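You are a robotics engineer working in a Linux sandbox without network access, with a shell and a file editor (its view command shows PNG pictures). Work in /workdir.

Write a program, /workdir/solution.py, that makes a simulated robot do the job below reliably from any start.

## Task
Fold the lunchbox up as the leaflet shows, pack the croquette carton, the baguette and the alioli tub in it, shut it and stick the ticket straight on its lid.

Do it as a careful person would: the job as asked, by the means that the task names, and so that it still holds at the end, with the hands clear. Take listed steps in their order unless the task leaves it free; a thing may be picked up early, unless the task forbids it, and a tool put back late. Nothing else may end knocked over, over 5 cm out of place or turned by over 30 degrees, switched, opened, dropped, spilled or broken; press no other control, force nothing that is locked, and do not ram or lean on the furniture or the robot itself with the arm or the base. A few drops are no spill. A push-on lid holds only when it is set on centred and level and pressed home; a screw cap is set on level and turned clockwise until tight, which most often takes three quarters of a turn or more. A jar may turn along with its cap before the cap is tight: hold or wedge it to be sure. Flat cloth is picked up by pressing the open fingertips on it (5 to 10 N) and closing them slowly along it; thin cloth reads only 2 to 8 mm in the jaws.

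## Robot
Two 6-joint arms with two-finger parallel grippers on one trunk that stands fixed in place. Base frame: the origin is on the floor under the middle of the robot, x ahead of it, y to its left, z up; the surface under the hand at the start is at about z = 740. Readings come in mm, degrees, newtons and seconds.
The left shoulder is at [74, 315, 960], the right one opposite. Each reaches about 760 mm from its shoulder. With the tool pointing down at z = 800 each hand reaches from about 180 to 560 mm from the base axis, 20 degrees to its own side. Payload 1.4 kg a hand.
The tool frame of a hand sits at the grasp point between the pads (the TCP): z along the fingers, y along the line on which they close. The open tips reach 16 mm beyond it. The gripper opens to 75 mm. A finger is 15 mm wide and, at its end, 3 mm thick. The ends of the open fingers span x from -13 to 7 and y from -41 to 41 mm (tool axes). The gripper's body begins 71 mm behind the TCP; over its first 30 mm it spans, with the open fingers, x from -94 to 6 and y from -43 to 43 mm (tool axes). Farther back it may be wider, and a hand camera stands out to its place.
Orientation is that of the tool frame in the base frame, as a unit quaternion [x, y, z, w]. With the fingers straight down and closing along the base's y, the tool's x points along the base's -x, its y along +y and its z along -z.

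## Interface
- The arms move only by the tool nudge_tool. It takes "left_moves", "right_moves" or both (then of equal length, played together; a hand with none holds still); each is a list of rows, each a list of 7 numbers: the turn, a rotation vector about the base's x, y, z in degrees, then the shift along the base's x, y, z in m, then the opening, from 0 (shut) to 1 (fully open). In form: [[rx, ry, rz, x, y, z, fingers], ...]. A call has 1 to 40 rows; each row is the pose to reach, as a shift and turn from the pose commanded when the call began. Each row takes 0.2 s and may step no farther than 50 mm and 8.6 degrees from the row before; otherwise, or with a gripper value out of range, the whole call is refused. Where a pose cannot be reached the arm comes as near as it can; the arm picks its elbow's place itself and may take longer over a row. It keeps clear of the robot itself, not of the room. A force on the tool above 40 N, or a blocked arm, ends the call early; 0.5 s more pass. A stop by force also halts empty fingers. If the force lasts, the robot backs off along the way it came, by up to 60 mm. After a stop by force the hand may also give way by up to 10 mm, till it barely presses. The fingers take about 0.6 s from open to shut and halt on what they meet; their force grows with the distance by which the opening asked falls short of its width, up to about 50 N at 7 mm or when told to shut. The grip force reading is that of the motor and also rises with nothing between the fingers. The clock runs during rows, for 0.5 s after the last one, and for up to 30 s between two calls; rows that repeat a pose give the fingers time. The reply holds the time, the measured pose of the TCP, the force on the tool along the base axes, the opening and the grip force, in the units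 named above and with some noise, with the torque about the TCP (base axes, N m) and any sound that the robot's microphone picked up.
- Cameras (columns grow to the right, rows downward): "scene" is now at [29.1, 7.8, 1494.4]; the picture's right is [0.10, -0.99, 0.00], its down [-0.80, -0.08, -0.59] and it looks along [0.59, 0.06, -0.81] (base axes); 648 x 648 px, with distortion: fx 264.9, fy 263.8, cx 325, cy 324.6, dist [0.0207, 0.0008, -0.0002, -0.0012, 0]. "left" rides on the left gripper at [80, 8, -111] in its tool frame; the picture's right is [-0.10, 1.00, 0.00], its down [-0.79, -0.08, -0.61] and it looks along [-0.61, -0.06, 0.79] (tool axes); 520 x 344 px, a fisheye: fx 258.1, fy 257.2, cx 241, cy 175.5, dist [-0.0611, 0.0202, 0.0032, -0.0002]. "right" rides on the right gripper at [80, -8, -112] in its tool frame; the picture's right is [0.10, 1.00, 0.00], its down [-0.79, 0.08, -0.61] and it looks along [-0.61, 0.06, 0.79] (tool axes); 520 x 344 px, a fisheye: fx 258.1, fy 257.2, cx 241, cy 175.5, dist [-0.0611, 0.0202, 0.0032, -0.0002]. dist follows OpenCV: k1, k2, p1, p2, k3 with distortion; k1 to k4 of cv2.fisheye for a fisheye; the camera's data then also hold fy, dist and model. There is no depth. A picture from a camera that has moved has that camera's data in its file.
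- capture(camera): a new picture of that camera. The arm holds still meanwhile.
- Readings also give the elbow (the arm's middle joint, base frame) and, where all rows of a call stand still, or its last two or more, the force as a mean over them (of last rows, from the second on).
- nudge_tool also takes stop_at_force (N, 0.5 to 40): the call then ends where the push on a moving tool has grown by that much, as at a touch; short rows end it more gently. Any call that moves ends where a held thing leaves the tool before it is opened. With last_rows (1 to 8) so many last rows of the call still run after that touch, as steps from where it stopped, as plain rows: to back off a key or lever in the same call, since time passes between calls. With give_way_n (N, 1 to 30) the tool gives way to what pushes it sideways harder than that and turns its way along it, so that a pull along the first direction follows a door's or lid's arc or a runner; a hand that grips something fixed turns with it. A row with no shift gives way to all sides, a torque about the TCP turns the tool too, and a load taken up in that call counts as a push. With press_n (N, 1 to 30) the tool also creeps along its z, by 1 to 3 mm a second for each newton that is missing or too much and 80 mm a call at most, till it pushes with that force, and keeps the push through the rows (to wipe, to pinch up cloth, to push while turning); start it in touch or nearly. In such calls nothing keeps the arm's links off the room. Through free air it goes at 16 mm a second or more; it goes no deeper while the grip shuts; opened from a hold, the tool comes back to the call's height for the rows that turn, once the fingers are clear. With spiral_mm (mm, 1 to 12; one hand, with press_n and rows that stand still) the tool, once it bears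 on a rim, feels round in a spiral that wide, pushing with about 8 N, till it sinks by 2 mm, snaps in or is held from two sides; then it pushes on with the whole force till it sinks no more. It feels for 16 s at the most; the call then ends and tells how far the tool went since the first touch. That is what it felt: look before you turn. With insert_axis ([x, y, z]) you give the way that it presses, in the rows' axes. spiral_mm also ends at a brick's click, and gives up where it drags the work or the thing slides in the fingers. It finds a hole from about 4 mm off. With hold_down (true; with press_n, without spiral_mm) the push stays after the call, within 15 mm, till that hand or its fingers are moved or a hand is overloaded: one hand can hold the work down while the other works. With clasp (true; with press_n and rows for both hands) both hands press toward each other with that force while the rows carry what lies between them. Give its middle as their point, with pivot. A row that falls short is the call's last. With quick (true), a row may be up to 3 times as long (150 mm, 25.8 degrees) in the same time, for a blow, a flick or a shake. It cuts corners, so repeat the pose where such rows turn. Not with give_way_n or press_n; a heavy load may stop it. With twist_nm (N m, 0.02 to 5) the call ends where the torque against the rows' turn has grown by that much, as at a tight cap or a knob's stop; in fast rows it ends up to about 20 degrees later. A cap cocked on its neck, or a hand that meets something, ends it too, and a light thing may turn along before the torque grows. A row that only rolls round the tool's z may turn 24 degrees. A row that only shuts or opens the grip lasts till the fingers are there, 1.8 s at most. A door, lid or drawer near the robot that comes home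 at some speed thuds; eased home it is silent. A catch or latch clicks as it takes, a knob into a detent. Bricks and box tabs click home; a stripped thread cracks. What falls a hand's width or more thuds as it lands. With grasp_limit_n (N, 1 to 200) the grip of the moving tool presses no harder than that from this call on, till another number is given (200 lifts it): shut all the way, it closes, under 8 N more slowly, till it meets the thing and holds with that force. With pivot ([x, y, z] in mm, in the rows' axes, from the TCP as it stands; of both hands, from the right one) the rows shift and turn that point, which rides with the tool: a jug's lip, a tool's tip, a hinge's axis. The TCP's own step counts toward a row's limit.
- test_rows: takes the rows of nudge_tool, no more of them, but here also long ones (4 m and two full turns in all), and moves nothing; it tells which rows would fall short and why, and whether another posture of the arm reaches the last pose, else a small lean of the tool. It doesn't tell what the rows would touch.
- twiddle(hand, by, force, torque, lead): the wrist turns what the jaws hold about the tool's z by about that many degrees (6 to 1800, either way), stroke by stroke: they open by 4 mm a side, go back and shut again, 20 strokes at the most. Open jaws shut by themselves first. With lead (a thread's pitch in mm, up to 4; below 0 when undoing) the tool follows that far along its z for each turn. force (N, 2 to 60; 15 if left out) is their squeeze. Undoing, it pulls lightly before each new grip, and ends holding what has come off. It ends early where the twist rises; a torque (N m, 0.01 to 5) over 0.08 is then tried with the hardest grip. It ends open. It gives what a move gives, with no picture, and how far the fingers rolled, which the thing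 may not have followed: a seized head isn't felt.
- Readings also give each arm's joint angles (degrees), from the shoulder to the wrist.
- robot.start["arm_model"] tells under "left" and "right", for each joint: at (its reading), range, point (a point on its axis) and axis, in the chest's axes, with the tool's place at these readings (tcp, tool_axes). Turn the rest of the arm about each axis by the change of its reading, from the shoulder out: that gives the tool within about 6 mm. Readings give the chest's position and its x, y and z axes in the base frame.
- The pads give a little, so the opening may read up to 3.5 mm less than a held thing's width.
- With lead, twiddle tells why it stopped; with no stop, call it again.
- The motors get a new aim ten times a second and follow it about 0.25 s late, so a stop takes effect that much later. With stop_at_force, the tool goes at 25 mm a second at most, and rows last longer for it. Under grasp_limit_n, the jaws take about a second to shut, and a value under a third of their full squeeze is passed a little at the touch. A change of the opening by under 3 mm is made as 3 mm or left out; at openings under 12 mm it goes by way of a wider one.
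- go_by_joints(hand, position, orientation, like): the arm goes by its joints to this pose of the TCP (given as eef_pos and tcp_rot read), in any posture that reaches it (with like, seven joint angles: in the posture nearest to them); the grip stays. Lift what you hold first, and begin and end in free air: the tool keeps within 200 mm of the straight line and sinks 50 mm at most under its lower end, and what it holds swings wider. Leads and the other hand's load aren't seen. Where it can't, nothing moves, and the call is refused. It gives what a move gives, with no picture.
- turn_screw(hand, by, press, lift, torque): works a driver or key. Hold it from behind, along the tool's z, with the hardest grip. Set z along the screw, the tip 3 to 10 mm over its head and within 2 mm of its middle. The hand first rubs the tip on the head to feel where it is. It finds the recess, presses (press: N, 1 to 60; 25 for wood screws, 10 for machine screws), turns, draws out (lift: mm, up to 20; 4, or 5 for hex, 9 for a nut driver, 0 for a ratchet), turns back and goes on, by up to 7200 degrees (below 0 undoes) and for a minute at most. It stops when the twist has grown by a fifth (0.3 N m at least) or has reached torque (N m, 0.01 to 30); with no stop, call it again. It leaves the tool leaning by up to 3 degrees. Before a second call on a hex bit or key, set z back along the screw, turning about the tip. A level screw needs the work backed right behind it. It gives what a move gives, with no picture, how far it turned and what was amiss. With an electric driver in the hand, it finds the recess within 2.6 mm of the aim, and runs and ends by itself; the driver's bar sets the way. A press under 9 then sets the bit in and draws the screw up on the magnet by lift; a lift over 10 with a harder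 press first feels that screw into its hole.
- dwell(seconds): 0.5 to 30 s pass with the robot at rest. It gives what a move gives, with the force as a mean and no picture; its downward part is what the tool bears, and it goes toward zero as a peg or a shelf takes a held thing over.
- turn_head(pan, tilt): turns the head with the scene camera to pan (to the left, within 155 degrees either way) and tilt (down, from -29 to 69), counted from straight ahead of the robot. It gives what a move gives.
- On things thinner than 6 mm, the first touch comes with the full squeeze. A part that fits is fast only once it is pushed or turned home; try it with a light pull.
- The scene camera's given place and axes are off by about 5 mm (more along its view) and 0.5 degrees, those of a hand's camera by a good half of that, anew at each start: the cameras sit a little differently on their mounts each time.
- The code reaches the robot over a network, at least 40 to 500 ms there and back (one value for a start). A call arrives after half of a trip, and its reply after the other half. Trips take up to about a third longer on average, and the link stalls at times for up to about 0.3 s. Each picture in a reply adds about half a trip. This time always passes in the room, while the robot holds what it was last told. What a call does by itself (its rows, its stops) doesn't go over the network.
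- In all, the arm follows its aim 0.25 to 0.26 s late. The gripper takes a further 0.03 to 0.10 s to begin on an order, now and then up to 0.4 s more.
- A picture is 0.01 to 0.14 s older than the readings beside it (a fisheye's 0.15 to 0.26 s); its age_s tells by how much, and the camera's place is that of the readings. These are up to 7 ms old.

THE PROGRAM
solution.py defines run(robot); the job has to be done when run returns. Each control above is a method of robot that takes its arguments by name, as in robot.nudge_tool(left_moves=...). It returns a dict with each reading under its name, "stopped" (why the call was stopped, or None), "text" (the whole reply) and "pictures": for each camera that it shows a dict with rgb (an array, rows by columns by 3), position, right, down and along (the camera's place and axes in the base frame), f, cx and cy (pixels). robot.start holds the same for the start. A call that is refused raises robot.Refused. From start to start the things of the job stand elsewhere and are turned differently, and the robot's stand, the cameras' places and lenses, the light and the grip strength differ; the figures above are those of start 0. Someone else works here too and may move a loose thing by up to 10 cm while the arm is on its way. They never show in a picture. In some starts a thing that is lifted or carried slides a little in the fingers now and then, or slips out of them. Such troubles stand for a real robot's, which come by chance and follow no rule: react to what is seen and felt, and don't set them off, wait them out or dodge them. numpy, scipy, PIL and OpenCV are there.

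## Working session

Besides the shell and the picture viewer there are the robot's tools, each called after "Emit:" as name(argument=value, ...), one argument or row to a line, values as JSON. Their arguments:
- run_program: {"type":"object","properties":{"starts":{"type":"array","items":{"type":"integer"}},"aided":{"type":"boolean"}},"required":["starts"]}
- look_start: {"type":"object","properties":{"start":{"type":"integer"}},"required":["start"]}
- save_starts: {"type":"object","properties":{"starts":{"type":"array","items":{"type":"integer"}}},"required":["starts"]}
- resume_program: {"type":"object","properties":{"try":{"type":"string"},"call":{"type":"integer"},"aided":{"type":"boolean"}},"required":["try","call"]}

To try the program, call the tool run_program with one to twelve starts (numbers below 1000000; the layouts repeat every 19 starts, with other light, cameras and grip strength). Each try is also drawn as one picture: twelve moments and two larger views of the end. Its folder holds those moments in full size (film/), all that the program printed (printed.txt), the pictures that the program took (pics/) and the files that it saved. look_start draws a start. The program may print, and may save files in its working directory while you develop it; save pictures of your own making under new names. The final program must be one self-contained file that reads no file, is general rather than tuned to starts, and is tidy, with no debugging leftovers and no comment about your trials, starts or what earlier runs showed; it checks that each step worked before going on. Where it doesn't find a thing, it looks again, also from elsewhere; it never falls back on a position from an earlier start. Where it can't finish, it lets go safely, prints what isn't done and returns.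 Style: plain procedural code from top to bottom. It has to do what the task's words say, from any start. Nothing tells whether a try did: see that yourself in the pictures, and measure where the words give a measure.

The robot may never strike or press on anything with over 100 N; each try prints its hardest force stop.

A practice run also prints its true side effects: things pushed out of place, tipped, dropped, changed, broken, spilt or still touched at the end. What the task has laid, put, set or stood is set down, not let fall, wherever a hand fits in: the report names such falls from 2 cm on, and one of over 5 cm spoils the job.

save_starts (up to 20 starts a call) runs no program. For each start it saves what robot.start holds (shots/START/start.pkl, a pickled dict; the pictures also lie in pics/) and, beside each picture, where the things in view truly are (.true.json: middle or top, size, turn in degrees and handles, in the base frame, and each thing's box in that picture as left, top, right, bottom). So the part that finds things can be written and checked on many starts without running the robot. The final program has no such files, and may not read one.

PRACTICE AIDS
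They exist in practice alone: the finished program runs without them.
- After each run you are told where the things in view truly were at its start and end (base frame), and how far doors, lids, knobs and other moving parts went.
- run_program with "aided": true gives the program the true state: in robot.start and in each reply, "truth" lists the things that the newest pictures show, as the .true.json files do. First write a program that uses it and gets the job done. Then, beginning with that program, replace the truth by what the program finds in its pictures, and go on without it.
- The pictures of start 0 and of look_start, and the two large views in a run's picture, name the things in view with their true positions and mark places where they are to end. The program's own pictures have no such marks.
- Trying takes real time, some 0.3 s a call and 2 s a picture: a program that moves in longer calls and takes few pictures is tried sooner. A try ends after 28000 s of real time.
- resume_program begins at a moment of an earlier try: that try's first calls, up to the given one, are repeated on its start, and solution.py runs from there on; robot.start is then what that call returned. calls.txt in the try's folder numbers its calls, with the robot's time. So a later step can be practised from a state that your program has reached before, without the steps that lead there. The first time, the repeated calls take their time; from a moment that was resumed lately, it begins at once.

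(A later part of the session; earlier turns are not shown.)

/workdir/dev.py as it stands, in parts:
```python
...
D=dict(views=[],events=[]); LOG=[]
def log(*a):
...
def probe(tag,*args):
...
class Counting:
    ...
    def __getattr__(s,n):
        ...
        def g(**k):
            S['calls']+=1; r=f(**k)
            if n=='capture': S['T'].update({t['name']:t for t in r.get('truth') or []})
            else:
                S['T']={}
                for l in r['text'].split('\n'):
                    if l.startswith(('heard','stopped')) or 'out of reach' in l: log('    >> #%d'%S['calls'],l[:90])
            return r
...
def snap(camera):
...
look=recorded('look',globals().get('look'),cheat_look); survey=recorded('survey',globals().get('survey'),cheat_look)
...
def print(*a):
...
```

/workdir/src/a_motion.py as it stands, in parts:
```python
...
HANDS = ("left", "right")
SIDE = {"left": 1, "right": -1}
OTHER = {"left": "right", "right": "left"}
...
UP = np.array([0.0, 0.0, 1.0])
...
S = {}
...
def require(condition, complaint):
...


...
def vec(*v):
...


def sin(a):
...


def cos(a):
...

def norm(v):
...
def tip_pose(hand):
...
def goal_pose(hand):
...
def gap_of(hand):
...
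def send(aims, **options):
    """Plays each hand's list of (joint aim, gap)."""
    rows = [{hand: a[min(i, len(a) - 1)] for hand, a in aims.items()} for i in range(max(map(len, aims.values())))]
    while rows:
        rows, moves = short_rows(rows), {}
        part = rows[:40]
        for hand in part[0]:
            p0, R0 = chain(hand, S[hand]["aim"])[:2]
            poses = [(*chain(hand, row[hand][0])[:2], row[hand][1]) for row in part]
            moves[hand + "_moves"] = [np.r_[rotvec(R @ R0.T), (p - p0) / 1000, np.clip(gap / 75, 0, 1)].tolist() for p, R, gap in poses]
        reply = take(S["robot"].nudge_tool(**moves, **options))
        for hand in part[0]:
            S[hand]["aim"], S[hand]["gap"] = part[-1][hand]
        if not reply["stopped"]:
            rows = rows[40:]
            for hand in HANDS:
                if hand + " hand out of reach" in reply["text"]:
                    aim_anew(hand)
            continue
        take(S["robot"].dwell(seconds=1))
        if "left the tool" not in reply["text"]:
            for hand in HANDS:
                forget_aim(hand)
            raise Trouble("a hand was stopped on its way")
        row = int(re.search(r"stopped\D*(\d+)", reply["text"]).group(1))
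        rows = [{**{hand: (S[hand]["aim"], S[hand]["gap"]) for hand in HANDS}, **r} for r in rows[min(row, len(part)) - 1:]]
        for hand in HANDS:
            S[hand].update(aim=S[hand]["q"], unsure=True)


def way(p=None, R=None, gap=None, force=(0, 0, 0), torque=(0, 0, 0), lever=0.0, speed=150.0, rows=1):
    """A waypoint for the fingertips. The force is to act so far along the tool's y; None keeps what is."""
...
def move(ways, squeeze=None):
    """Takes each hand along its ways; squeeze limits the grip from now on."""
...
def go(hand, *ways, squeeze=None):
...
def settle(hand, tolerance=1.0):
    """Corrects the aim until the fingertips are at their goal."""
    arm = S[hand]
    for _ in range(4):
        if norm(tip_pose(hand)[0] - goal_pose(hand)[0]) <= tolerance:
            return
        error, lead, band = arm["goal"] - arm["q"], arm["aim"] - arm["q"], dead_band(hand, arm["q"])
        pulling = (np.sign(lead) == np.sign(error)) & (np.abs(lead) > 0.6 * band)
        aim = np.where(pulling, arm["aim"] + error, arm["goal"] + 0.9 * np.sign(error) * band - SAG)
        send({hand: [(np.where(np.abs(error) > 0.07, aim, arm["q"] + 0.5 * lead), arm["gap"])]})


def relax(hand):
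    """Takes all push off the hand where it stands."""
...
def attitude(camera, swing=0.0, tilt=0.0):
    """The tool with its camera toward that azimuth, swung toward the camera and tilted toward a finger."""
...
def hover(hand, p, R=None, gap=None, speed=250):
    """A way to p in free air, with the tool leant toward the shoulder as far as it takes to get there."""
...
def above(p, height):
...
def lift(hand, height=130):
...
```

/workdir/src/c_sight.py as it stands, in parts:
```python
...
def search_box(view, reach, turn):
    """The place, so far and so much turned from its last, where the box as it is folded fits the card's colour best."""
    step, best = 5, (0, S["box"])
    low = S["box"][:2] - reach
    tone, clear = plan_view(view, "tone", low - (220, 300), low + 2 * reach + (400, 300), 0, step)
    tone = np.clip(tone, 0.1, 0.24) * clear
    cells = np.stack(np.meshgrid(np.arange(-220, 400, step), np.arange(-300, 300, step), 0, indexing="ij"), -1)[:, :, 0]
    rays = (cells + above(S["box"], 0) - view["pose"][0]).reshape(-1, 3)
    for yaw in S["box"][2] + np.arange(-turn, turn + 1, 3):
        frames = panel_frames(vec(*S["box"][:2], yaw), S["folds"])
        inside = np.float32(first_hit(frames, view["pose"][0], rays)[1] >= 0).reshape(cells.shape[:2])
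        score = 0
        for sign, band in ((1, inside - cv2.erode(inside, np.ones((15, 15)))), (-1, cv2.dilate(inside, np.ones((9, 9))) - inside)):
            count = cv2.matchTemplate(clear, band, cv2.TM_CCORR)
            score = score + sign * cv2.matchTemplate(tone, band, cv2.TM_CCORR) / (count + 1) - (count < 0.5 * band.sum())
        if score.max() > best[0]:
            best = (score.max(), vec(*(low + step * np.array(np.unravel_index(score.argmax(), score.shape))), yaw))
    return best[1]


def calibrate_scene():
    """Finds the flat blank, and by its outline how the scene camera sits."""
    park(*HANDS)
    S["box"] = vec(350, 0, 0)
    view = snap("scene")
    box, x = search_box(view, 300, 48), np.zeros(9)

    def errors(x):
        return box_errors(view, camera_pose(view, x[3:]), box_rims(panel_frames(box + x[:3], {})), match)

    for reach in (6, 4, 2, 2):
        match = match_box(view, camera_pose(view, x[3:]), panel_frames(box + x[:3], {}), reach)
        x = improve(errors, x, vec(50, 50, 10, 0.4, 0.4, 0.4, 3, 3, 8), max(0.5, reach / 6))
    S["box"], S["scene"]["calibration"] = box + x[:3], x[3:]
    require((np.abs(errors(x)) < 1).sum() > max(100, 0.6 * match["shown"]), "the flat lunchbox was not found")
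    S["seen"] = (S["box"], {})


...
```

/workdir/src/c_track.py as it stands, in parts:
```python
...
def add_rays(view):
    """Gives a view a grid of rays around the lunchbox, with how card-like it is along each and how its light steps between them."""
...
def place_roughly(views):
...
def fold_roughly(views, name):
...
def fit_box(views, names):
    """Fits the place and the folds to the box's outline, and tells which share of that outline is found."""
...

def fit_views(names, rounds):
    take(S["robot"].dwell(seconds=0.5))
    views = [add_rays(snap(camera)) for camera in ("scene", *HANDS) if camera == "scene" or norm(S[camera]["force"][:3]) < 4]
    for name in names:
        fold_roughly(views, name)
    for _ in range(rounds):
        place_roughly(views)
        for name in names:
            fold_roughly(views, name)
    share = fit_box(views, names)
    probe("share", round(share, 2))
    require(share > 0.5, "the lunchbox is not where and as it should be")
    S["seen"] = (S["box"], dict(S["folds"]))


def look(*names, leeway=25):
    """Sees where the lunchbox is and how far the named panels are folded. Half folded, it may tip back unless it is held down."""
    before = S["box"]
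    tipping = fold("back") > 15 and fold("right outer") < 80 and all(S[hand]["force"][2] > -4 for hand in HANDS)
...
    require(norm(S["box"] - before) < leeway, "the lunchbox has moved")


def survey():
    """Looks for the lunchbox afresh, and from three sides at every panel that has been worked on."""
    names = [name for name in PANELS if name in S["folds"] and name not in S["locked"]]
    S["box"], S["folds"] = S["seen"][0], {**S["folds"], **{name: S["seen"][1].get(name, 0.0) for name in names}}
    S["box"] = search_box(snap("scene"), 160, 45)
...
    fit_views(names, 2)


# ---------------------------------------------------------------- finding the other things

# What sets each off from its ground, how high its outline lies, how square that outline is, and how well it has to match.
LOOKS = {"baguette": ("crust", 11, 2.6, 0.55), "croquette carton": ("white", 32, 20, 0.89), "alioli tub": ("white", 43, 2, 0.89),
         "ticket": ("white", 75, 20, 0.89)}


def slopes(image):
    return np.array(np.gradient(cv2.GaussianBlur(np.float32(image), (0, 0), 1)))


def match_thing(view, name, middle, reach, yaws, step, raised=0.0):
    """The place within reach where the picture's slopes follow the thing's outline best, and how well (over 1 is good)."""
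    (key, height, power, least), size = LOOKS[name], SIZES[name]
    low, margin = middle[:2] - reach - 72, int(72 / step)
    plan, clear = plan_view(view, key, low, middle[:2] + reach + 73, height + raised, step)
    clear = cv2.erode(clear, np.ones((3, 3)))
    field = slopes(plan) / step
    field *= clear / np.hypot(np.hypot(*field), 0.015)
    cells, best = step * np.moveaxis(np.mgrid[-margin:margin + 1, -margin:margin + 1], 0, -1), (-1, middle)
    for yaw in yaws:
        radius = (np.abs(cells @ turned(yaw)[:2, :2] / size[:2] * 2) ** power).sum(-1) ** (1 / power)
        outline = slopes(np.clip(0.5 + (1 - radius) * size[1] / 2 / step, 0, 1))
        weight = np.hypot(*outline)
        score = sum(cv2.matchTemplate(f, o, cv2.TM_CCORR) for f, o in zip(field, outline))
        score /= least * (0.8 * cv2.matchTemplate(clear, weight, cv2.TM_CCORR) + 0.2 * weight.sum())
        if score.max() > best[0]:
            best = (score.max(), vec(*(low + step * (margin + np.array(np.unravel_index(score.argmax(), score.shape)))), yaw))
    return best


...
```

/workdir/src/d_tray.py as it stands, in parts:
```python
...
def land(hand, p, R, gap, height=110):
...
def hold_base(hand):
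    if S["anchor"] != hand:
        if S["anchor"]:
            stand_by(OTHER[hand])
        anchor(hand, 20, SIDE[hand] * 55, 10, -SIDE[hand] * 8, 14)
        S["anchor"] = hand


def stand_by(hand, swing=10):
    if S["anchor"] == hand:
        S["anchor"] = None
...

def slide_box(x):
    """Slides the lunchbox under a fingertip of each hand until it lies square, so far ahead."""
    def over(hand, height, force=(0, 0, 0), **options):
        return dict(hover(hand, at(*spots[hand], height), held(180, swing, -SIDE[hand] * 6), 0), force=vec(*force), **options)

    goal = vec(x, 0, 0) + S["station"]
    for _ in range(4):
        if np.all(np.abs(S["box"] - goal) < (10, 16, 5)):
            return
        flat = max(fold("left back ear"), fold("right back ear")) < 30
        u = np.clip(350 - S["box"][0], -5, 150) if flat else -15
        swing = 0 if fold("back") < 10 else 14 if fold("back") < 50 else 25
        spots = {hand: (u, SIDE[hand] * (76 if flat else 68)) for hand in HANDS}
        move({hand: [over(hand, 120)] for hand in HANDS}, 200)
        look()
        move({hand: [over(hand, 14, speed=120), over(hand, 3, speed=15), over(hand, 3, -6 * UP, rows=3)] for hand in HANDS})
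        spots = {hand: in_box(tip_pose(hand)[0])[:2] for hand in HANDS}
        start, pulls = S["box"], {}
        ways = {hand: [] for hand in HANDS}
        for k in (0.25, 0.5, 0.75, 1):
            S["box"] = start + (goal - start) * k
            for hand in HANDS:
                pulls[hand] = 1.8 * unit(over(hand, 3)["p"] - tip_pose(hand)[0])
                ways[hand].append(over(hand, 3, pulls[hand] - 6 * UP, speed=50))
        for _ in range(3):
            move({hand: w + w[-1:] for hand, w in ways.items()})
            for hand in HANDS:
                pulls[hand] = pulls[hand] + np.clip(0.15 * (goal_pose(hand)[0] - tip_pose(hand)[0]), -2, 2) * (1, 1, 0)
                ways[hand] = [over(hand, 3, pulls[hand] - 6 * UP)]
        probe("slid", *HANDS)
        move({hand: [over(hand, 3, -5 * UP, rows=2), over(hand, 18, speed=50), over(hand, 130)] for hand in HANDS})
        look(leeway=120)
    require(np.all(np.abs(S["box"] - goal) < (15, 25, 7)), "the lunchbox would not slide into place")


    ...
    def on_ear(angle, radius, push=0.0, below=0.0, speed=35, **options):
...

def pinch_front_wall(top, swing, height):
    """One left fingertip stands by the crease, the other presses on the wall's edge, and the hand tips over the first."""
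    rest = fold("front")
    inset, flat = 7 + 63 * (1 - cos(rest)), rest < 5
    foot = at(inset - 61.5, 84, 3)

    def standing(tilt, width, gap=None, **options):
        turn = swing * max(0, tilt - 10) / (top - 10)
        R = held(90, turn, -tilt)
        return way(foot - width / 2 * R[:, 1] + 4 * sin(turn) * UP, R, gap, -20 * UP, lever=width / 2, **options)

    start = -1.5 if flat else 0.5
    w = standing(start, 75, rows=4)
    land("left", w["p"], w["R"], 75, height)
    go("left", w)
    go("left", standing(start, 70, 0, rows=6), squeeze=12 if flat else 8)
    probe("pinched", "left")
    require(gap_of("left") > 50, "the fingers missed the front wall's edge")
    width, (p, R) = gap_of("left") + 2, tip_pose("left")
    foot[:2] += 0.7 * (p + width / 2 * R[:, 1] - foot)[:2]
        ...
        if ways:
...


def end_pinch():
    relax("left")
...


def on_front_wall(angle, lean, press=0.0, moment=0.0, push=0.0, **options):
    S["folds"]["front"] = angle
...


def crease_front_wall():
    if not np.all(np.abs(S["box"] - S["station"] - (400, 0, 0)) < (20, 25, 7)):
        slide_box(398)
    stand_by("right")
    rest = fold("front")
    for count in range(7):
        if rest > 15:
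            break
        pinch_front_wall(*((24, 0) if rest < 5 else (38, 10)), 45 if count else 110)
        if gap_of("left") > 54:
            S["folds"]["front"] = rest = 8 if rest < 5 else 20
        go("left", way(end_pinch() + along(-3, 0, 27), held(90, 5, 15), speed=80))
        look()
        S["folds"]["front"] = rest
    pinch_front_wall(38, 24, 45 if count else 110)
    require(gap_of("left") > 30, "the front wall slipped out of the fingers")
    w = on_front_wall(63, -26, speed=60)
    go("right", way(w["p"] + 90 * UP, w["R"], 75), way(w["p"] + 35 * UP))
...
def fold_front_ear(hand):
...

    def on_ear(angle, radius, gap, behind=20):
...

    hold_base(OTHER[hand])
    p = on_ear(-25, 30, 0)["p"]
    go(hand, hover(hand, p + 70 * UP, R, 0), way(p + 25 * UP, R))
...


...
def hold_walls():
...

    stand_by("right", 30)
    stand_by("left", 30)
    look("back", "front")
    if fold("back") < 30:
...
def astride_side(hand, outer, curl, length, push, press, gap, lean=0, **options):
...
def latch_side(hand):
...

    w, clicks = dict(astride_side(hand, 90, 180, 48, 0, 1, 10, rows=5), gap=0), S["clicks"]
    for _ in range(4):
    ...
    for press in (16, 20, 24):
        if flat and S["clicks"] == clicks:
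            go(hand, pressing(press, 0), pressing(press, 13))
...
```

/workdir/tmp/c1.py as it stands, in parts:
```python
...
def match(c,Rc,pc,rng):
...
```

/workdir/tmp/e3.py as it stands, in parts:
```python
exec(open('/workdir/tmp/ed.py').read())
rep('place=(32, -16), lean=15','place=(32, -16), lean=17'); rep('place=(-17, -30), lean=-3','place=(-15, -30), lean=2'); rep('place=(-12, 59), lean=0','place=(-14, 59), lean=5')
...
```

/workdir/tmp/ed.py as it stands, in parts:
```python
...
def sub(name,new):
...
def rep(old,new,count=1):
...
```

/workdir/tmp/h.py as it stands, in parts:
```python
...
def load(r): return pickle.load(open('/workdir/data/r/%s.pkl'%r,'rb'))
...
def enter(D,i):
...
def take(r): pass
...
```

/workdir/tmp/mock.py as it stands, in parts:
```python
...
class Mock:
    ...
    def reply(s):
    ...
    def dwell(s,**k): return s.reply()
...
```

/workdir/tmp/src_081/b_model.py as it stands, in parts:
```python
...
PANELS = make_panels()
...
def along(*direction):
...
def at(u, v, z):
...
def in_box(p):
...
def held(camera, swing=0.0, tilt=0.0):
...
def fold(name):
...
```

```bash
cd /workdir && python3 - <<'E'
import re,glob
for f in sorted(glob.glob('runs/08[123]*/log.txt')):
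    o=[]
    for l in open(f):
        m=re.match(r'  (roll 158|squeezed|pressed|eased|tip press) .*? ([lr]) \[(.*?)\].*F \[(.*?)\] g ([\d.]+)',l)
        if l.startswith('===== 14'): break
        if 'click' in l and o: o.append('*'*l.count('click'))
        if m:
            H=m[2].upper(); g=lambda k:(re.search(H+k+r'=(-?\d+)',l) or [0,'90'])[1]
            o.append(('\n  '+H if m[1][0]=='r' else '')+' %s(%s) g%.0f %s/%s'%(m[1][0],','.join(m[3].split()),float(m[5]),g('T'),g('I')))
    if o: print(f[5:16],''.join(o))
E
sed -i "s/log('    >> #%d'%S\['calls'\],l\[:90\])/log('    >> #%d'%S['calls'],l[:300 if 'limit' in l else 90],*([r[h+'_contact_force'] for h in HANDS] if 'limit' in l else []))/" dev.py
```

```text
081_start5/ 
  R r(22,-94,20) g32 99/60 s(24,-98,21) g8 74/107** p(22,-97,15) g10 80/100 t(-21,-103,57) g0 81/99
  L r(19,92,17) g32 99/57 s(21,98,18) g8 69/111** p(18,99,15) g9 80/100 t(-22,103,59) g0 90/90
082_start0/ 
  R r(23,-91,19) g31 98/58 s(25,-97,20) g9 72/108** p(21,-97,14) g9 80/100 t(-23,-98,57) g0 94/87
  L r(22,89,23) g32 99/53 s(24,99,23) g9 72/108** p(22,100,16) g9 81/99 t(-21,100,57) g0 95/86
082_start1/ 
  R r(21,-93,17) g32 99/59 s(21,-99,18) g9 71/109 p(20,-100,16) g9 78/103** e(20,-99,14) g13 89/90 p(20,-101,14) g9 91/90 t(-20,-102,60) g0 95/86
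  L r(22,94,16) g32 98/62 s(22,98,18) g9 71/109** p(20,98,15) g9 81/99 t(-21,101,59) g0 95/86
082_start13 
  R r(22,-94,16) g32 99/60 s(23,-99,18) g9 74/106** p(20,-98,14) g9 81/99 t(-22,-99,57) g0 95/86
  L r(22,90,21) g32 99/56 s(23,98,21) g9 71/109** p(22,100,17) g9 80/100 t(-21,101,59) g0 95/86
082_start16 
  R r(19,-94,16) g32 99/62 s(20,-99,18) g8 71/109** p(18,-99,15) g9 80/100 t(-21,-99,58) g0 95/86
  L r(18,95,15) g32 98/62 s(20,100,18) g8 71/109** p(17,99,13) g9 80/100 t(-24,98,56) g0 95/86
083_start3/ 
  R r(23,-92,19) g32 98/58 s(23,-100,19) g8 76/104 p(21,-100,16) g9 79/101** e(20,-99,14) g13 90/90 p(20,-100,14) g9 91/90 t(-24,-102,58) g0 95/86
  L r(22,93,18) g32 99/58 s(23,98,19) g8 71/109 p(21,99,16) g9 74/106** e(21,99,13) g13 90/90 p(20,99,14) g9 90/90 t(-21,103,58) g0 94/86
083_start4/ 
  R r(24,-93,20) g32 99/59
  L r(24,92,19) g34 90/66** s(25,97,20) g8 68/112 p(22,96,17) g9 71/109 t(-22,98,59) g0 70/109
083_start6/ 
  R r(20,-93,16) g32 98/62
083_start7/ 
  R r(23,-93,20) g32 99/57 s(23,-99,20) g8 74/106** p(22,-100,16) g9 80/100 t(-22,-100,58) g0 95/86
  L r(19,91,17) g31 99/59 s(22,99,19) g8 70/110 p(20,99,16) g9 75/105** e(20,98,14) g13 90/90 p(19,99,14) g9 90/90 t(-21,102,59) g0 95/86
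```

```bash
cd /workdir && cat > tmp/e4.py <<'E'
exec(open('/workdir/tmp/ed.py').read())
rep('if flat and S["clicks"] == clicks:','if flat and (press == 16 or S["clicks"] == clicks):')
sub('on_front_wall',''); sub('end_pinch','')
sub('pinch_front_wall','''
def pinch_front_wall(height):
    """One left fingertip stands by the crease, the other presses on the wall's edge, and the hand tips over the first."""
    def standing(tilt, width, gap=None, **options):
        turn = swing * max(0, tilt - 10) / (top - 10)
        R = held(90, turn, -tilt)
        return way(foot - width / 2 * R[:, 1] + 4 * sin(turn) * UP, R, gap, -19 * UP, lever=width / 2, **options)

    rest = fold("front")
    inset, flat = 7 + 63 * (1 - cos(rest)), rest < 5
    foot = at(inset - 61.5, 84, 3)
    start, top, swing = (-1.5, 24, 0) if flat else (0.5, 38, 10 if rest < 15 else 24)
    w = standing(start, 75, rows=4)
    land("left", w["p"], w["R"], 75, height)
    go("left", w)
    go("left", standing(start, 70 if rest < 30 else 60, 0, rows=6), squeeze=12 if flat else 8)
    probe("pinched", "left")
    require(gap_of("left") > (50 if rest < 30 else 8), "the fingers missed the front wall's edge")
    width, (p, R) = gap_of("left") + 2, tip_pose("left")
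    foot[:2] += 0.7 * (p + width / 2 * R[:, 1] - foot)[:2]
    tilts = [tilt for tilt in (-0.5, 0.5, 1.5, 3, 5, 7.5, *np.arange(11, top, 4.5), top) if flat or tilt >= 5]
    for low, high, squeeze in ((-5, 13, 12 if flat else 8), (13, 25, 8), (25, 90, 6)):
        ways = [standing(tilt, min(gap_of("left") + 2, width - inset * (1 - cos(tilt + rest + 8) / cos(rest + 8)))) for tilt in tilts if low < tilt <= high]
        if ways:
            go("left", *ways, squeeze=squeeze)
            probe("tipped", "left")
    if rest > 30 or rest > 15 and gap_of("left") < 48:
        go("left", standing(top, 12, rows=5), squeeze=12)
        go("left", standing(top + 3, 12, rows=4), squeeze=18)
        probe("over", "left")
        go("left", standing(30, 40, 40, speed=60), standing(8, 65, 65, speed=60), squeeze=200)
        S["folds"]["front"] = 70
    elif gap_of("left") > (48 if rest > 15 else 54):
        S["folds"]["front"] = 8 if flat else 20 if rest < 15 else 36
    relax("left")
    p = tip_pose("left")[0]
    go("left", way(p + 3 * UP, gap=75, rows=3), way(p + along(-3, 0, 27), held(90, 5, 10), speed=80),
       way(above(p, 45 + 45 * sin(fold("front")))), squeeze=200)
''')
sub('crease_front_wall','''
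def crease_front_wall():
    """Raises the front wall pinch by pinch, until the closing fingers can fold it right over."""
    if not np.all(np.abs(S["box"] - S["station"] - (400, 0, 0)) < (20, 25, 7)):
        slide_box(398)
    stand_by("right")
    for count in range(8):
        if fold("front") > 30:
            hold_base("right")
        pinch_front_wall(45 + 45 * sin(fold("front")) if count else 110)
        rest = fold("front")
        look(*["front"] * int(rest > 30))
        if rest < 30:
            S["folds"]["front"] = rest
        if fold("front") > 60:
            return
''')
rep('''if flat else -15''','''if flat else -15 if fold("front") < 30 else 10''')
rep('(76 if flat else 68)','(76 if flat else 64)')
rep('''        move({hand: [over(hand, 120)] for hand in HANDS}, 200)
        look()
        move({hand: [over(hand, 14, speed=120), over(hand, 3, speed=15), over(hand, 3, -6 * UP, rows=3)] for hand in HANDS})
''','''        if S["anchor"]:
            lift(S["anchor"])
        move({hand: [over(hand, 120)] for hand in HANDS}, 200)
        look()
        move({hand: [over(hand, 14, speed=120), over(hand, 3, speed=15), over(hand, 3, -6 * UP, rows=3)] for hand in HANDS})
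        S["anchor"] = None
        S["folds"].pop("base", None)
''')
rep('''    hold_base(OTHER[hand])
    p = on_ear(-25''','''    slide_box(368)
    hold_base(OTHER[hand])
    p = on_ear(-25''')
rep('''    hold_base(OTHER[hand])
    go(hand, hover(hand, at(-4''','''    slide_box(368, 2)
    hold_base(OTHER[hand])
    go(hand, hover(hand, at(-4''')
rep('''    slide_box(368)
''','''    slide_box(368, 1.6)
''')
rep('''    if not np.all(np.abs(S["box"] - S["station"] - (400, 0, 0)) < (20, 25, 7)):
        slide_box(398)
''','''    slide_box(400, 1.6)
''')
rep('''def slide_box(x):
    """Slides the lunchbox under a fingertip of each hand until it lies square, so far ahead."""''','''def slide_box(x, leeway=1.0):
    """Slides the lunchbox under a fingertip of each hand until it lies about square, so far ahead."""''')
rep('< (10, 16, 5)):','< leeway * vec(10, 16, 5)):'); rep('< (15, 25, 7)),','< (leeway + 0.5) * vec(10, 16, 5)),')
rep('''    stand_by("right", 30)
    stand_by("left", 30)
    look("back", "front")''','''    slide_box(372, 2)
    stand_by("right", 30)
    stand_by("left", 30)
    look("back", "front")''')
rep('''        if S["anchor"]:
            stand_by(OTHER[hand])
''','''        if S["anchor"] or in_box(goal_pose(OTHER[hand])[0])[1] * SIDE[hand] > -75:
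            stand_by(OTHER[hand])
''')
E
python3 tmp/e4.py && python3 mk.py --first 12 --last 13 --run 083_start6 --trouble 0
```

```text
resume 083_start6 call 337
```

Emit:
resume_program(
  try="083_start6",
  call=337,
  aided=true,
)

```text
start 6: the program ran to its end; ended at 698 s after 143 calls; force stops 0; side effects: none; picture: runs/084_start6/film.png
truly, at the start (base frame, mm): lunchbox middle [313.0, -139.0, 741.0], turned -78.0 degrees; croquette carton middle [693.0, 183.0, 756.0], turned -104.0 degrees; lunchbox inside top [317.0, -138.0, 743.0], turned -78.0 degrees; baguette middle [461.0, 197.0, 755.0], turned -85.0 degrees; alioli tub middle [425.0, 331.0, 762.0], turned 35.0 degrees; ticket middle [395.0, -450.0, 815.0], turned -113.0 degrees; lunchbox front wall middle [222.0, -158.0, 741.0], turned to 0.0 degrees (shut 90.0, open 0.0); lunchbox back wall middle [404.0, -120.0, 741.0], turned to -0.0 degrees (shut 90.0, open 0.0); lunchbox left outer wall middle [286.0, -7.0, 741.0], turned to 0.0 degrees (shut 90.0, open 0.0); lunchbox right outer wall middle [341.0, -271.0, 741.0], turned to 0.0 degrees (shut 90.0, open 0.0); lunchbox left front ear middle [198.0, -33.0, 741.0], turned to -0.0 degrees (shut 90.0, open 0.0); lunchbox left back ear middle [377.0, 4.0, 741.0], turned to 0.0 degrees (shut 90.0, open 0.0); lunchbox left wall top middle [279.0, 27.0, 741.0], turned to 0.0 degrees (shut 90.0, open 0.0); lunchbox right front ear middle [249.0, -282.0, 741.0], turned to -0.0 degrees (shut 90.0, open 0.0); lunchbox right back ear middle [429.0, -245.0, 741.0], turned to 0.0 degrees (shut 90.0, open 0.0); lunchbox right wall top middle [348.0, -305.0, 741.0], turned to 0.0 degrees (shut 90.0, open 0.0)
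truly, at the end (base frame, mm): lunchbox middle [398.0, -2.0, 741.0], turned -90.0 degrees; croquette carton middle [693.0, 183.0, 756.0], turned -104.0 degrees; lunchbox inside top [402.0, -2.0, 743.0], turned -90.0 degrees; baguette middle [501.0, 420.0, 755.0], turned 1.0 degrees; alioli tub middle [425.0, 331.0, 762.0], turned 35.0 degrees; ticket middle [395.0, -450.0, 815.0], turned -113.0 degrees; lunchbox left lid wing middle [460.0, 114.0, 865.0], turned to 0.0 degrees (shut 90.0, open 0.0); lunchbox right lid wing middle [461.0, -117.0, 865.0], turned to 0.0 degrees (shut 90.0, open 0.0); lunchbox right wall top middle [398.0, -102.0, 804.0], turned to 93.3 degrees (shut 90.0, open 0.0); lunchbox left wall top middle [397.0, 98.0, 805.0], turned to 90.2 degrees (shut 90.0, open 0.0); lunchbox right outer wall middle [398.0, -105.0, 773.0], turned to 89.6 degrees (shut 90.0, open 0.0); lunchbox left outer wall middle [397.0, 102.0, 773.0], turned to 89.6 degrees (shut 90.0, open 0.0); lunchbox right inner wall middle [398.0, -98.0, 773.0], turned to 86.0 degrees (shut 90.0, open 0.0); lunchbox left inner wall middle [397.0, 95.0, 773.0], turned to 89.1 degrees (shut 90.0, open 0.0); lunchbox tuck flap middle [461.0, -2.0, 952.0], turned to -0.0 degrees (shut 90.0, open 0.0); lunchbox lid middle [460.0, -2.0, 864.0], turned to 0.2 degrees (shut 90.0, open 0.0)
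truly, parts that move: lunchbox front wall turns from 90 (shut) to 0 (open) degrees: 0 at the start, 0 to 139 on the way, 88.9 at the end; lunchbox back wall turns from 90 (shut) to 0 (open) degrees: -0 at the start, -0 to 89.2 on the way, 87.6 at the end; lunchbox left outer wall turns from 90 (shut) to 0 (open) degrees: 0 at the start, 0 to 90.4 on the way, 89.6 at the end; lunchbox right outer wall turns from 90 (shut) to 0 (open) degrees: 0 at the start, -0.2 to 90.4 on the way, 89.6 at the end; lunchbox left front ear turns from 90 (shut) to 0 (open) degrees: -0 at the start, -7.6 to 172 on the way, 89.5 at the end; lunchbox left back ear turns from 90 (shut) to 0 (open) degrees: 0 at the start, 0 to 172 on the way, 89.5 at the end; lunchbox left wall top turns from 90 (shut) to 0 (open) degrees: 0 at the start, 0 to 99.8 on the way, 90.2 at the end; lunchbox right front ear turns from 90 (shut) to 0 (open) degrees: -0 at the start, -7.6 to 172 on the way, 89.5 at the end
END last step 14
```

```bash
cd /workdir && cat > tmp/e5.py <<'E'
exec(open('/workdir/tmp/ed.py').read())
rep('''    for _ in range(4):
        go(hand, w, way(force=-UP, rows=4), squeeze=200)''','''    go(hand, *[astride_side(hand, 90, curl, 50, 0, 2, gap, rows=2) for curl, gap in ((164, 26), (170, 20), (175, 15), (180, 10))], squeeze=200)
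    for _ in range(4):
        go(hand, w, way(force=-UP, rows=2))''')
rep('10, rows=5), gap=0), S["clicks"]','10, rows=3), gap=0), S["clicks"]')
rep('''    """Plays each hand's list of (joint aim, gap)."""
''','''    """Plays each hand's list of (joint aim, gap). It goes on after a passing jolt, but not after a lasting push or a second jolt."""
    jolts = 0
''')
rep('''        if "left the tool" not in reply["text"]:
''','''        jolts += "left the tool" not in reply["text"]
        if jolts > 1 or max(norm(S["last"][hand + "_contact_force"]) for hand in HANDS) > 35:
''')
sub('fit_views','''
def take_views():
    take(S["robot"].dwell(seconds=0.5))
    return [snap(camera) for camera in ("scene", *HANDS) if camera == "scene" or norm(S[camera]["force"][:3]) < 4]


def fit_views(views, names, rounds):
    """Fits the place and the named folds to the views, and tells which share of the outline is found."""
    views = [add_rays(view) for view in views]
    for count in range(rounds + 1):
        if count:
            place_roughly(views)
        for name in names:
            fold_roughly(views, name)
    return fit_box(views, names)


def accept(share):
    probe("share", round(share, 2))
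    require(share > 0.55, "the lunchbox is not where and as it should be")
    S["seen"] = (S["box"], dict(S["folds"]))
''')
rep('fit_views(("base",) * int(tipping) + names, 1)','accept(fit_views(take_views(), ("base",) * int(tipping) + names, 1))')
sub('survey','''
def survey():
    """Looks for the lunchbox afresh, as it was last seen, as it was last folded or tipped back, and from three sides at its folds."""
    names = [name for name in PANELS if name in S["folds"] and name not in S["locked"]]
    box, seen = S["seen"][0], {**S["folds"], **{name: S["seen"][1].get(name, 0.0) for name in names}}
    guesses = [seen, {**S["folds"], **{name: 0.55 * fold(name) for name in names if fold(name) > seen[name] + 10}}]
    if fold("back") > 15 and not S["locked"]:
        guesses += [dict(guesses[1], base=base, back=back) for base, back in ((0, 40), (36, 36), (38, 80))]
    view, fits = snap("scene"), []
    for S["folds"] in guesses:
        S["box"] = box
        fits.append((*search_box(view, 160, 45), S["folds"]))
    fits.sort(key=lambda fit: -fit[0])
    S["box"] = fits[0][1]
    move({hand: [hover(hand, at(-50, SIDE[hand] * 240, 240), attitude(180 - 35 * SIDE[hand], 5))] for hand in HANDS})
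    views, best = take_views(), (0, box, seen)
    for _, S["box"], S["folds"] in fits:
        if best[0] < 0.85:
            best = max(best, (fit_views(views, [name for name in PANELS if name in names or name == "base" and fold(name) > 5], 2), S["box"], S["folds"]), key=lambda fit: fit[0])
            probe("guess", _, best[0])
    share, S["box"], S["folds"] = best
    accept(share)
''')
rep('''yaw))
    return best[1]''','''yaw))
    return best''')
rep('search_box(view, 300, 48), np','search_box(view, 300, 48)[1], np')
rep('''"""The place, so far and so much turned from its last, where the box as it is folded fits the card's colour best."""''','''"""How well and where, so far and so much turned from its last place, the box as it is folded fits the card's colour best."""''')
E
python3 tmp/e5.py && cat > tmp/t10.py <<'E'
exec(open('/workdir/tmp/h.py').read())
def move(*a): pass
Q=[]
def probe(t,*q): Q.append(q)
class F2(Fake):
    def capture(s,camera):
        v=next(v for v in s.vs if v['camera']==camera)
        if camera=='scene' and sum(w['camera']=='scene' for w in s.vs)>1: s.vs=s.vs[1:]
        for h in HANDS: S[h]['q']=v['q'][h]; S['last'][h+'_finger_gap']=v['gaps'][h]
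        p=dict(v['pic']); p['rgb']=cv2.imdecode(p['rgb'],1); return dict(pictures={camera:p})
if __name__=='__main__':
  for a in sys.argv[1:]:
    r,*sel=a.split(':'); D=load(r)
    for i,e in enumerate(D['events']):
        if e['kind']!='survey' or e['truth']['box'] is None or (sel and i not in eval(sel[0])): continue
        enter(D,i); S['robot']=F2(S['robot'].vs); t=e['truth']; S.setdefault('locked',[]); Q.clear()
        if 'seen' not in S: b=[x for x in D['events'][:i] if x['kind'] in('look','survey')][-1]['after']; S['seen']=(b['box'],b['folds'])
        S['folds']={k:v for k,v in S['folds'].items() if abs(v)>1.5}
        t0=time.time(); msg=''
        try: survey()
        except Trouble as x: msg='FAIL'
        bad={k:(round(fold(k)),round(v)) for k,v in t['folds'].items() if abs(fold(k)-v)>10 and not k.endswith(('top','inner'))}
        print(r,i,'s%d'%e['step'],S['box']-t['box'],' '.join('%.3f:%.2f'%q for q in Q if len(q)==2),bad or '',msg,'%.0fs'%(time.time()-t0))
E
OMP_NUM_THREADS=1 python3 tmp/t10.py 083_2:[18] 083_6:[29] 083_4:[23] 083_7 083_8 082_13 & OMP_NUM_THREADS=1 python3 tmp/t10.py 072_1 072_16 073_5 074_0 074_13 > tmp/o2.txt; wait; head -20 tmp/o2.txt
```

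```text
083_2 18 s7 [ 0.1 -0.5  0.1] 0.101:0.94   8s
083_6 29 s12 [-0.5 -0.9  0.2] 0.091:0.86 {'right front ear': (102, 87), 'front': (84, 72)}  18s
083_4 23 s12 [ 1.1 -0.6  0.1] 0.076:0.96   17s
083_7 13 s7 [-0.4 -0.7  0.2] 0.099:0.82 0.071:0.82 0.042:0.82 0.042:0.82 0.041:0.82   31s
083_8 23 s7 [-0.2 -0.4  0.2] 0.074:0.93   12s
083_8 26 s7 [-0.3 -0.3  0.4] 0.099:0.93   13s
082_13 6 s3 [0.3 0.2 0.2] 0.098:0.95   2s
082_13 24 s7 [-0.9 -0.9  0.3] 0.094:0.91   13s
072_1 14 s5 [ 0.4 -0.1 -0. ] 0.107:0.94   4s
072_1 30 s12 [-0.7 -0.8  0.1] 0.100:0.91   12s
072_1 33 s12 [-0.5 -0.3  0.1] 0.103:0.92   13sTraceback (most recent call last):
  File "/workdir/tmp/t10.py", line 17, in <module>
    if 'seen' not in S: b=[x for x in D['events'][:i] if x['kind'] in('look','survey')][-1]['after']; S['seen']=(b['box'],b['folds'])
                          ~~~~~~~~~~~~~~~~~~~~~~~~~~~~~~~~~~~~~~~~~~~~~~~~~~~~~~~~~~~~~^^^^
IndexError: list index out of range
```

```bash
cd /workdir && sed -i 's/if best\[0\] < 0.85:/if best[0] < 0.8:/' src/c_track.py && python3 mk.py --first 7 --last 9 --run 083_start2 --trouble 0
```

```text
resume 083_start2 call 138
```

Emit:
resume_program(
  try="083_start2",
  call=138,
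  aided=true,
)

```text
start 2: the program ran to its end; ended at 385 s after 126 calls; force stops 0; side effects: menu box is still touched; picture: runs/085_start2/film.png
truly, at the start (base frame, mm): lunchbox middle [408.0, 12.0, 741.0], turned -111.0 degrees; croquette carton middle [725.0, 191.0, 756.0], turned 180.0 degrees; lunchbox inside top [412.0, 11.0, 743.0], turned -111.0 degrees; baguette middle [525.0, 315.0, 755.0], turned -71.0 degrees; alioli tub middle [739.0, 339.0, 762.0], turned -168.0 degrees; ticket middle [731.0, -395.0, 815.0], turned -125.0 degrees; lunchbox right front ear middle [277.0, -74.0, 741.0], turned to -0.0 degrees (shut 90.0, open 0.0); lunchbox right outer wall middle [360.0, -114.0, 741.0], turned to 0.0 degrees (shut 90.0, open 0.0); lunchbox right wall top middle [348.0, -147.0, 741.0], turned to 0.0 degrees (shut 90.0, open 0.0); lunchbox front wall middle [322.0, 45.0, 741.0], turned to 0.0 degrees (shut 90.0, open 0.0); lunchbox right inner wall middle [336.0, -179.0, 741.0], turned to 0.0 degrees (shut 90.0, open 0.0); lunchbox right back ear middle [449.0, -140.0, 741.0], turned to 0.0 degrees (shut 90.0, open 0.0); lunchbox back wall middle [495.0, -21.0, 741.0], turned to -0.0 degrees (shut 90.0, open 0.0); lunchbox left front ear middle [368.0, 164.0, 741.0], turned to -0.0 degrees (shut 90.0, open 0.0); lunchbox left outer wall middle [456.0, 138.0, 741.0], turned to 0.0 degrees (shut 90.0, open 0.0); lunchbox right lid wing middle [540.0, -162.0, 741.0], turned to 0.0 degrees (shut 90.0, open 0.0)
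truly, at the end (base frame, mm): lunchbox middle [373.0, 4.0, 741.0], turned -92.0 degrees; croquette carton middle [725.0, 191.0, 756.0], turned 180.0 degrees; lunchbox inside top [377.0, 4.0, 743.0], turned -92.0 degrees; baguette middle [497.0, 323.0, 755.0], turned 0.0 degrees; alioli tub middle [739.0, 339.0, 762.0], turned -168.0 degrees; ticket middle [731.0, -395.0, 815.0], turned -125.0 degrees; lunchbox right back ear middle [442.0, -98.0, 781.0], turned to 91.1 degrees (shut 90.0, open 0.0); lunchbox right front ear middle [326.0, -96.0, 779.0], turned to 88.2 degrees (shut 90.0, open 0.0); lunchbox right outer wall middle [370.0, -131.0, 742.0], turned to 0.0 degrees (shut 90.0, open 0.0); lunchbox back wall middle [461.0, 1.0, 759.0], turned to 33.9 degrees (shut 90.0, open 0.0); lunchbox left front ear middle [331.0, 106.0, 779.0], turned to 87.7 degrees (shut 90.0, open 0.0); lunchbox front wall middle [302.0, 6.0, 771.0], turned to 72.0 degrees (shut 90.0, open 0.0); lunchbox right wall top middle [369.0, -166.0, 742.0], turned to -0.0 degrees (shut 90.0, open 0.0); lunchbox left outer wall middle [377.0, 139.0, 742.0], turned to 0.0 degrees (shut 90.0, open 0.0); lunchbox left wall top middle [378.0, 173.0, 742.0], turned to -0.0 degrees (shut 90.0, open 0.0); lunchbox right inner wall middle [368.0, -200.0, 742.0], turned to -0.0 degrees (shut 90.0, open 0.0)
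truly, parts that move: lunchbox right front ear turns from 90 (shut) to 0 (open) degrees: -0 at the start, -0 to 172 on the way, 88.2 at the end; lunchbox right outer wall turns from 90 (shut) to 0 (open) degrees: 0 at the start, 0 to 0.1 on the way, 0 at the end; lunchbox right wall top turns from 90 (shut) to 0 (open) degrees: 0 at the start, 0 to 0 on the way, -0 at the end; lunchbox front wall turns from 90 (shut) to 0 (open) degrees: 0 at the start, 0 to 128.9 on the way, 72 at the end; lunchbox right inner wall turns from 90 (shut) to 0 (open) degrees: 0 at the start, 0 to 0 on the way, -0 at the end; lunchbox right back ear turns from 90 (shut) to 0 (open) degrees: 0 at the start, 0 to 172 on the way, 91.1 at the end; lunchbox back wall turns from 90 (shut) to 0 (open) degrees: -0 at the start, -0 to 89.7 on the way, 33.9 at the end; lunchbox left front ear turns from 90 (shut) to 0 (open) degrees: -0 at the start, -0 to 172 on the way, 87.7 at the end
END last step 10
```

```bash
cd /workdir && python3 tmp/lg.py '085*' 7,8 30 | sed -E 's/ l \[/ [/; s/ moved \[[-0-9,]*\]//; s/ base\.| back\.//g' | cut -c1-130
```

```text
## 085_start2
===== 7 crease the front wall #138
pinched #147 [-92,84,-1]e[-2,0,-3] r0F[0,0,22] g 69.3 |
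tipped #148 [-89,84,7]e[1,0,-3] r1F[-2,0,20] g 69.0 | front14
tipped #149 [-85,84,14]e[2,0,-3] r1F[-4,2,20] g 67.8 | back37 front28
look e0 #155 [392,1,0] q0.84 | ERR [0,0,0] front7
pinched #162 [-91,83,1]e[-2,-1,-2] r0F[-2,0,21] g 69.5 | [-1,0,0]
tipped #163 [-89,83,7]e[1,0,-3] r1F[-3,1,20] g 69.0 | [-1,0,0] front20
tipped #164 [-86,83,15]e[1,-1,-3] r1F[-3,1,20] g 65.5 | [-1,0,0] back37 front35
tipped #165 [-81,84,20]e[0,0,-4] r1F[-4,1,20] g 58.7 | [2,0,0] front46
look e1 #171 [394,1,-1] q0.85 | ERR [1,0,0] front20
pinched #179 [-89,84,1]e[-3,0,-3] r0F[-2,1,22] g 69.9 | [-2,0,0]
tipped #180 [-87,83,7]e[0,0,-2] r0F[-2,1,19] g 63.8 | [0,-1,0] front33
tipped #181 [-84,83,14]e[-2,0,-3] r1F[-3,-1,18] g 55.5 | [1,-1,0] front49
tipped #182 [-77,83,20]e[-3,-1,-2] r1F[-3,1,18] g 51.9 | [1,-1,0] back36 front68
look e2 #188 [399,0,-1] q0.88 | ERR [2,0,0] front34
look e3 #193 [399,1,-1] q0.87 | ERR [1,1,0]
anchored #194 r [16,-58,2]e[-4,-3,-3] r1F[0,0,16] g 9.9 | [-1,-1,0]
pinched #202 [-75,83,1]e[-1,-1,-2] r0F[-3,2,20] g 53.6 | [-1,-1,0] front52
tipped #203 [-66,83,4]e[6,0,-4] r2F[-2,1,18] g 35.1 | [-1,-1,0] front78
tipped #204 [-59,84,4]e[4,1,-8] r1F[-1,0,16] g 3.0 | [-1,-1,0] front113
tipped #205 [-56,86,2]e[-8,2,-4] r3F[-5,-2,20] g 3.0 | [-1,-1,0] front126
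over #207 [-56,86,2]e[-5,3,-7] r3F[-5,-2,19] g 2.7 | [-1,-1,0] front129
look e4 #213 [399,1,-1] q0.88 | ERR [1,1,0] front73
===== 8 fold the right front ear #213
look e5 #219 [399,0,-1] q0.92 | ERR [1,0,0]
slid #223 [11,66,3]e[1,0,0] r0F[4,0,12] g 0.0 r [9,-64,3]e[0,0,0] r0F[3,-1,19] g 0.0 | [9,0,-1]
look e6 #228 [377,0,-1] q0.92 | ERR [0,0,0]
look e7 #234 [377,0,-1] q0.94 | ERR [0,0,0] RBE93
anchored #235 [18,58,2]e[-2,3,-3] r1F[1,0,16] g 9.9 | RBE.
swept #241 r [-63,-76,44]e[-6,0,-1] r1F[-1,-3,0] g 44.5 | RFE130
clamped #242 r [-62,-73,46]e[-2,-1,1] r1F[2,0,1] g 7.8 | [-1,0,-1] front90 RFE172
look e8 #246 [376,0,-1] q0.92 | ERR [0,0,0] back33 front73 RBE93 RFE86
```

```bash
cd /workdir && python3 tmp/lg.py '083_start4' 14,16 11 'things|spot|gripped|lifted|>>|down|behind|pulled' | sed -E 's/ \|.*//' | cut -c1-150; cat runs/083_start4/printed.txt | head -3; python3 mk.py --cached --trouble 2
```

```text
## 083_start4
things e28 #443 s1.66 s1.10 s1.09 bag[473,379,16] err[1,-1,2] z15 t0 cro[616,346,-4] err[-1,-2,0] z16 t0 ali[659,524,0] err[-1,-3,0] z22 t0
spot e29 #446 l1.73 bag[474,378,14] err[2,-2,0] z15 t0
spot e30 #449 l1.72 bag[474,376,13] err[2,-4,-1] z15 t0
spot e31 #456 l1.70 bag[475,377,14] err[3,-3,0] z15 t0
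spot e32 #460 l1.66 bag[475,379,13] err[3,-1,-1] z15 t0
gripped #464 l [88,377,10]e[1,0,0] r0F[0,0,0] g 38.1
>> #465 stopped in row 6 (left hand): the held thing left the tool; the commanded pose is now the
lifted #467 l [85,376,67]e[2,0,2] r0F[2,0,-2] g 0.6
!! pack the baguette: the baguette slipped out of the fingers
things e34 #487 s1.65 s1.10 s1.09 bag[477,373,21] err[2,-1,1] z15 t0 cro[616,346,-4] err[-1,-2,0] z16 t0 ali[659,524,0] err[-1,-3,0] z22 t0
spot e35 #490 l1.73 bag[477,372,20] err[2,-2,0] z15 t0
things e48 #593 s1.09 ali[659,524,0] err[-1,-3,0] z22 t0
spot e49 #596 l1.09 ali[661,522,0] err[1,-5,0] z22 t0
spot e50 #599 l1.06 ali[662,522,0] err[2,-5,0] z22 t0
spot e51 #602 l1.03 ali[662,522,0] err[2,-5,0] z22 t0
spot e52 #606 l0.87 s0.58 ali[662,522,0] err[2,-5,0] z22 t0
!! pack the alioli tub: the alioli tub has moved
things e54 #622 s1.09 ali[659,524,0] err[-1,-3,0] z22 t0
spot e55 #625 l1.09 ali[662,522,0] err[2,-5,0] z22 t0
spot e56 #628 l1.05 ali[662,522,0] err[2,-5,0] z22 t0
spot e57 #632 l1.04 ali[662,522,0] err[2,-5,0] z22 t0
spot e58 #639 l0.95 ali[662,522,0] err[2,-5,0] z22 t0
#370 close the right side: a hand was stopped on its way
#470 pack the baguette: the baguette slipped out of the fingers
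#606 pack the alioli tub: the alioli tub has moved
```

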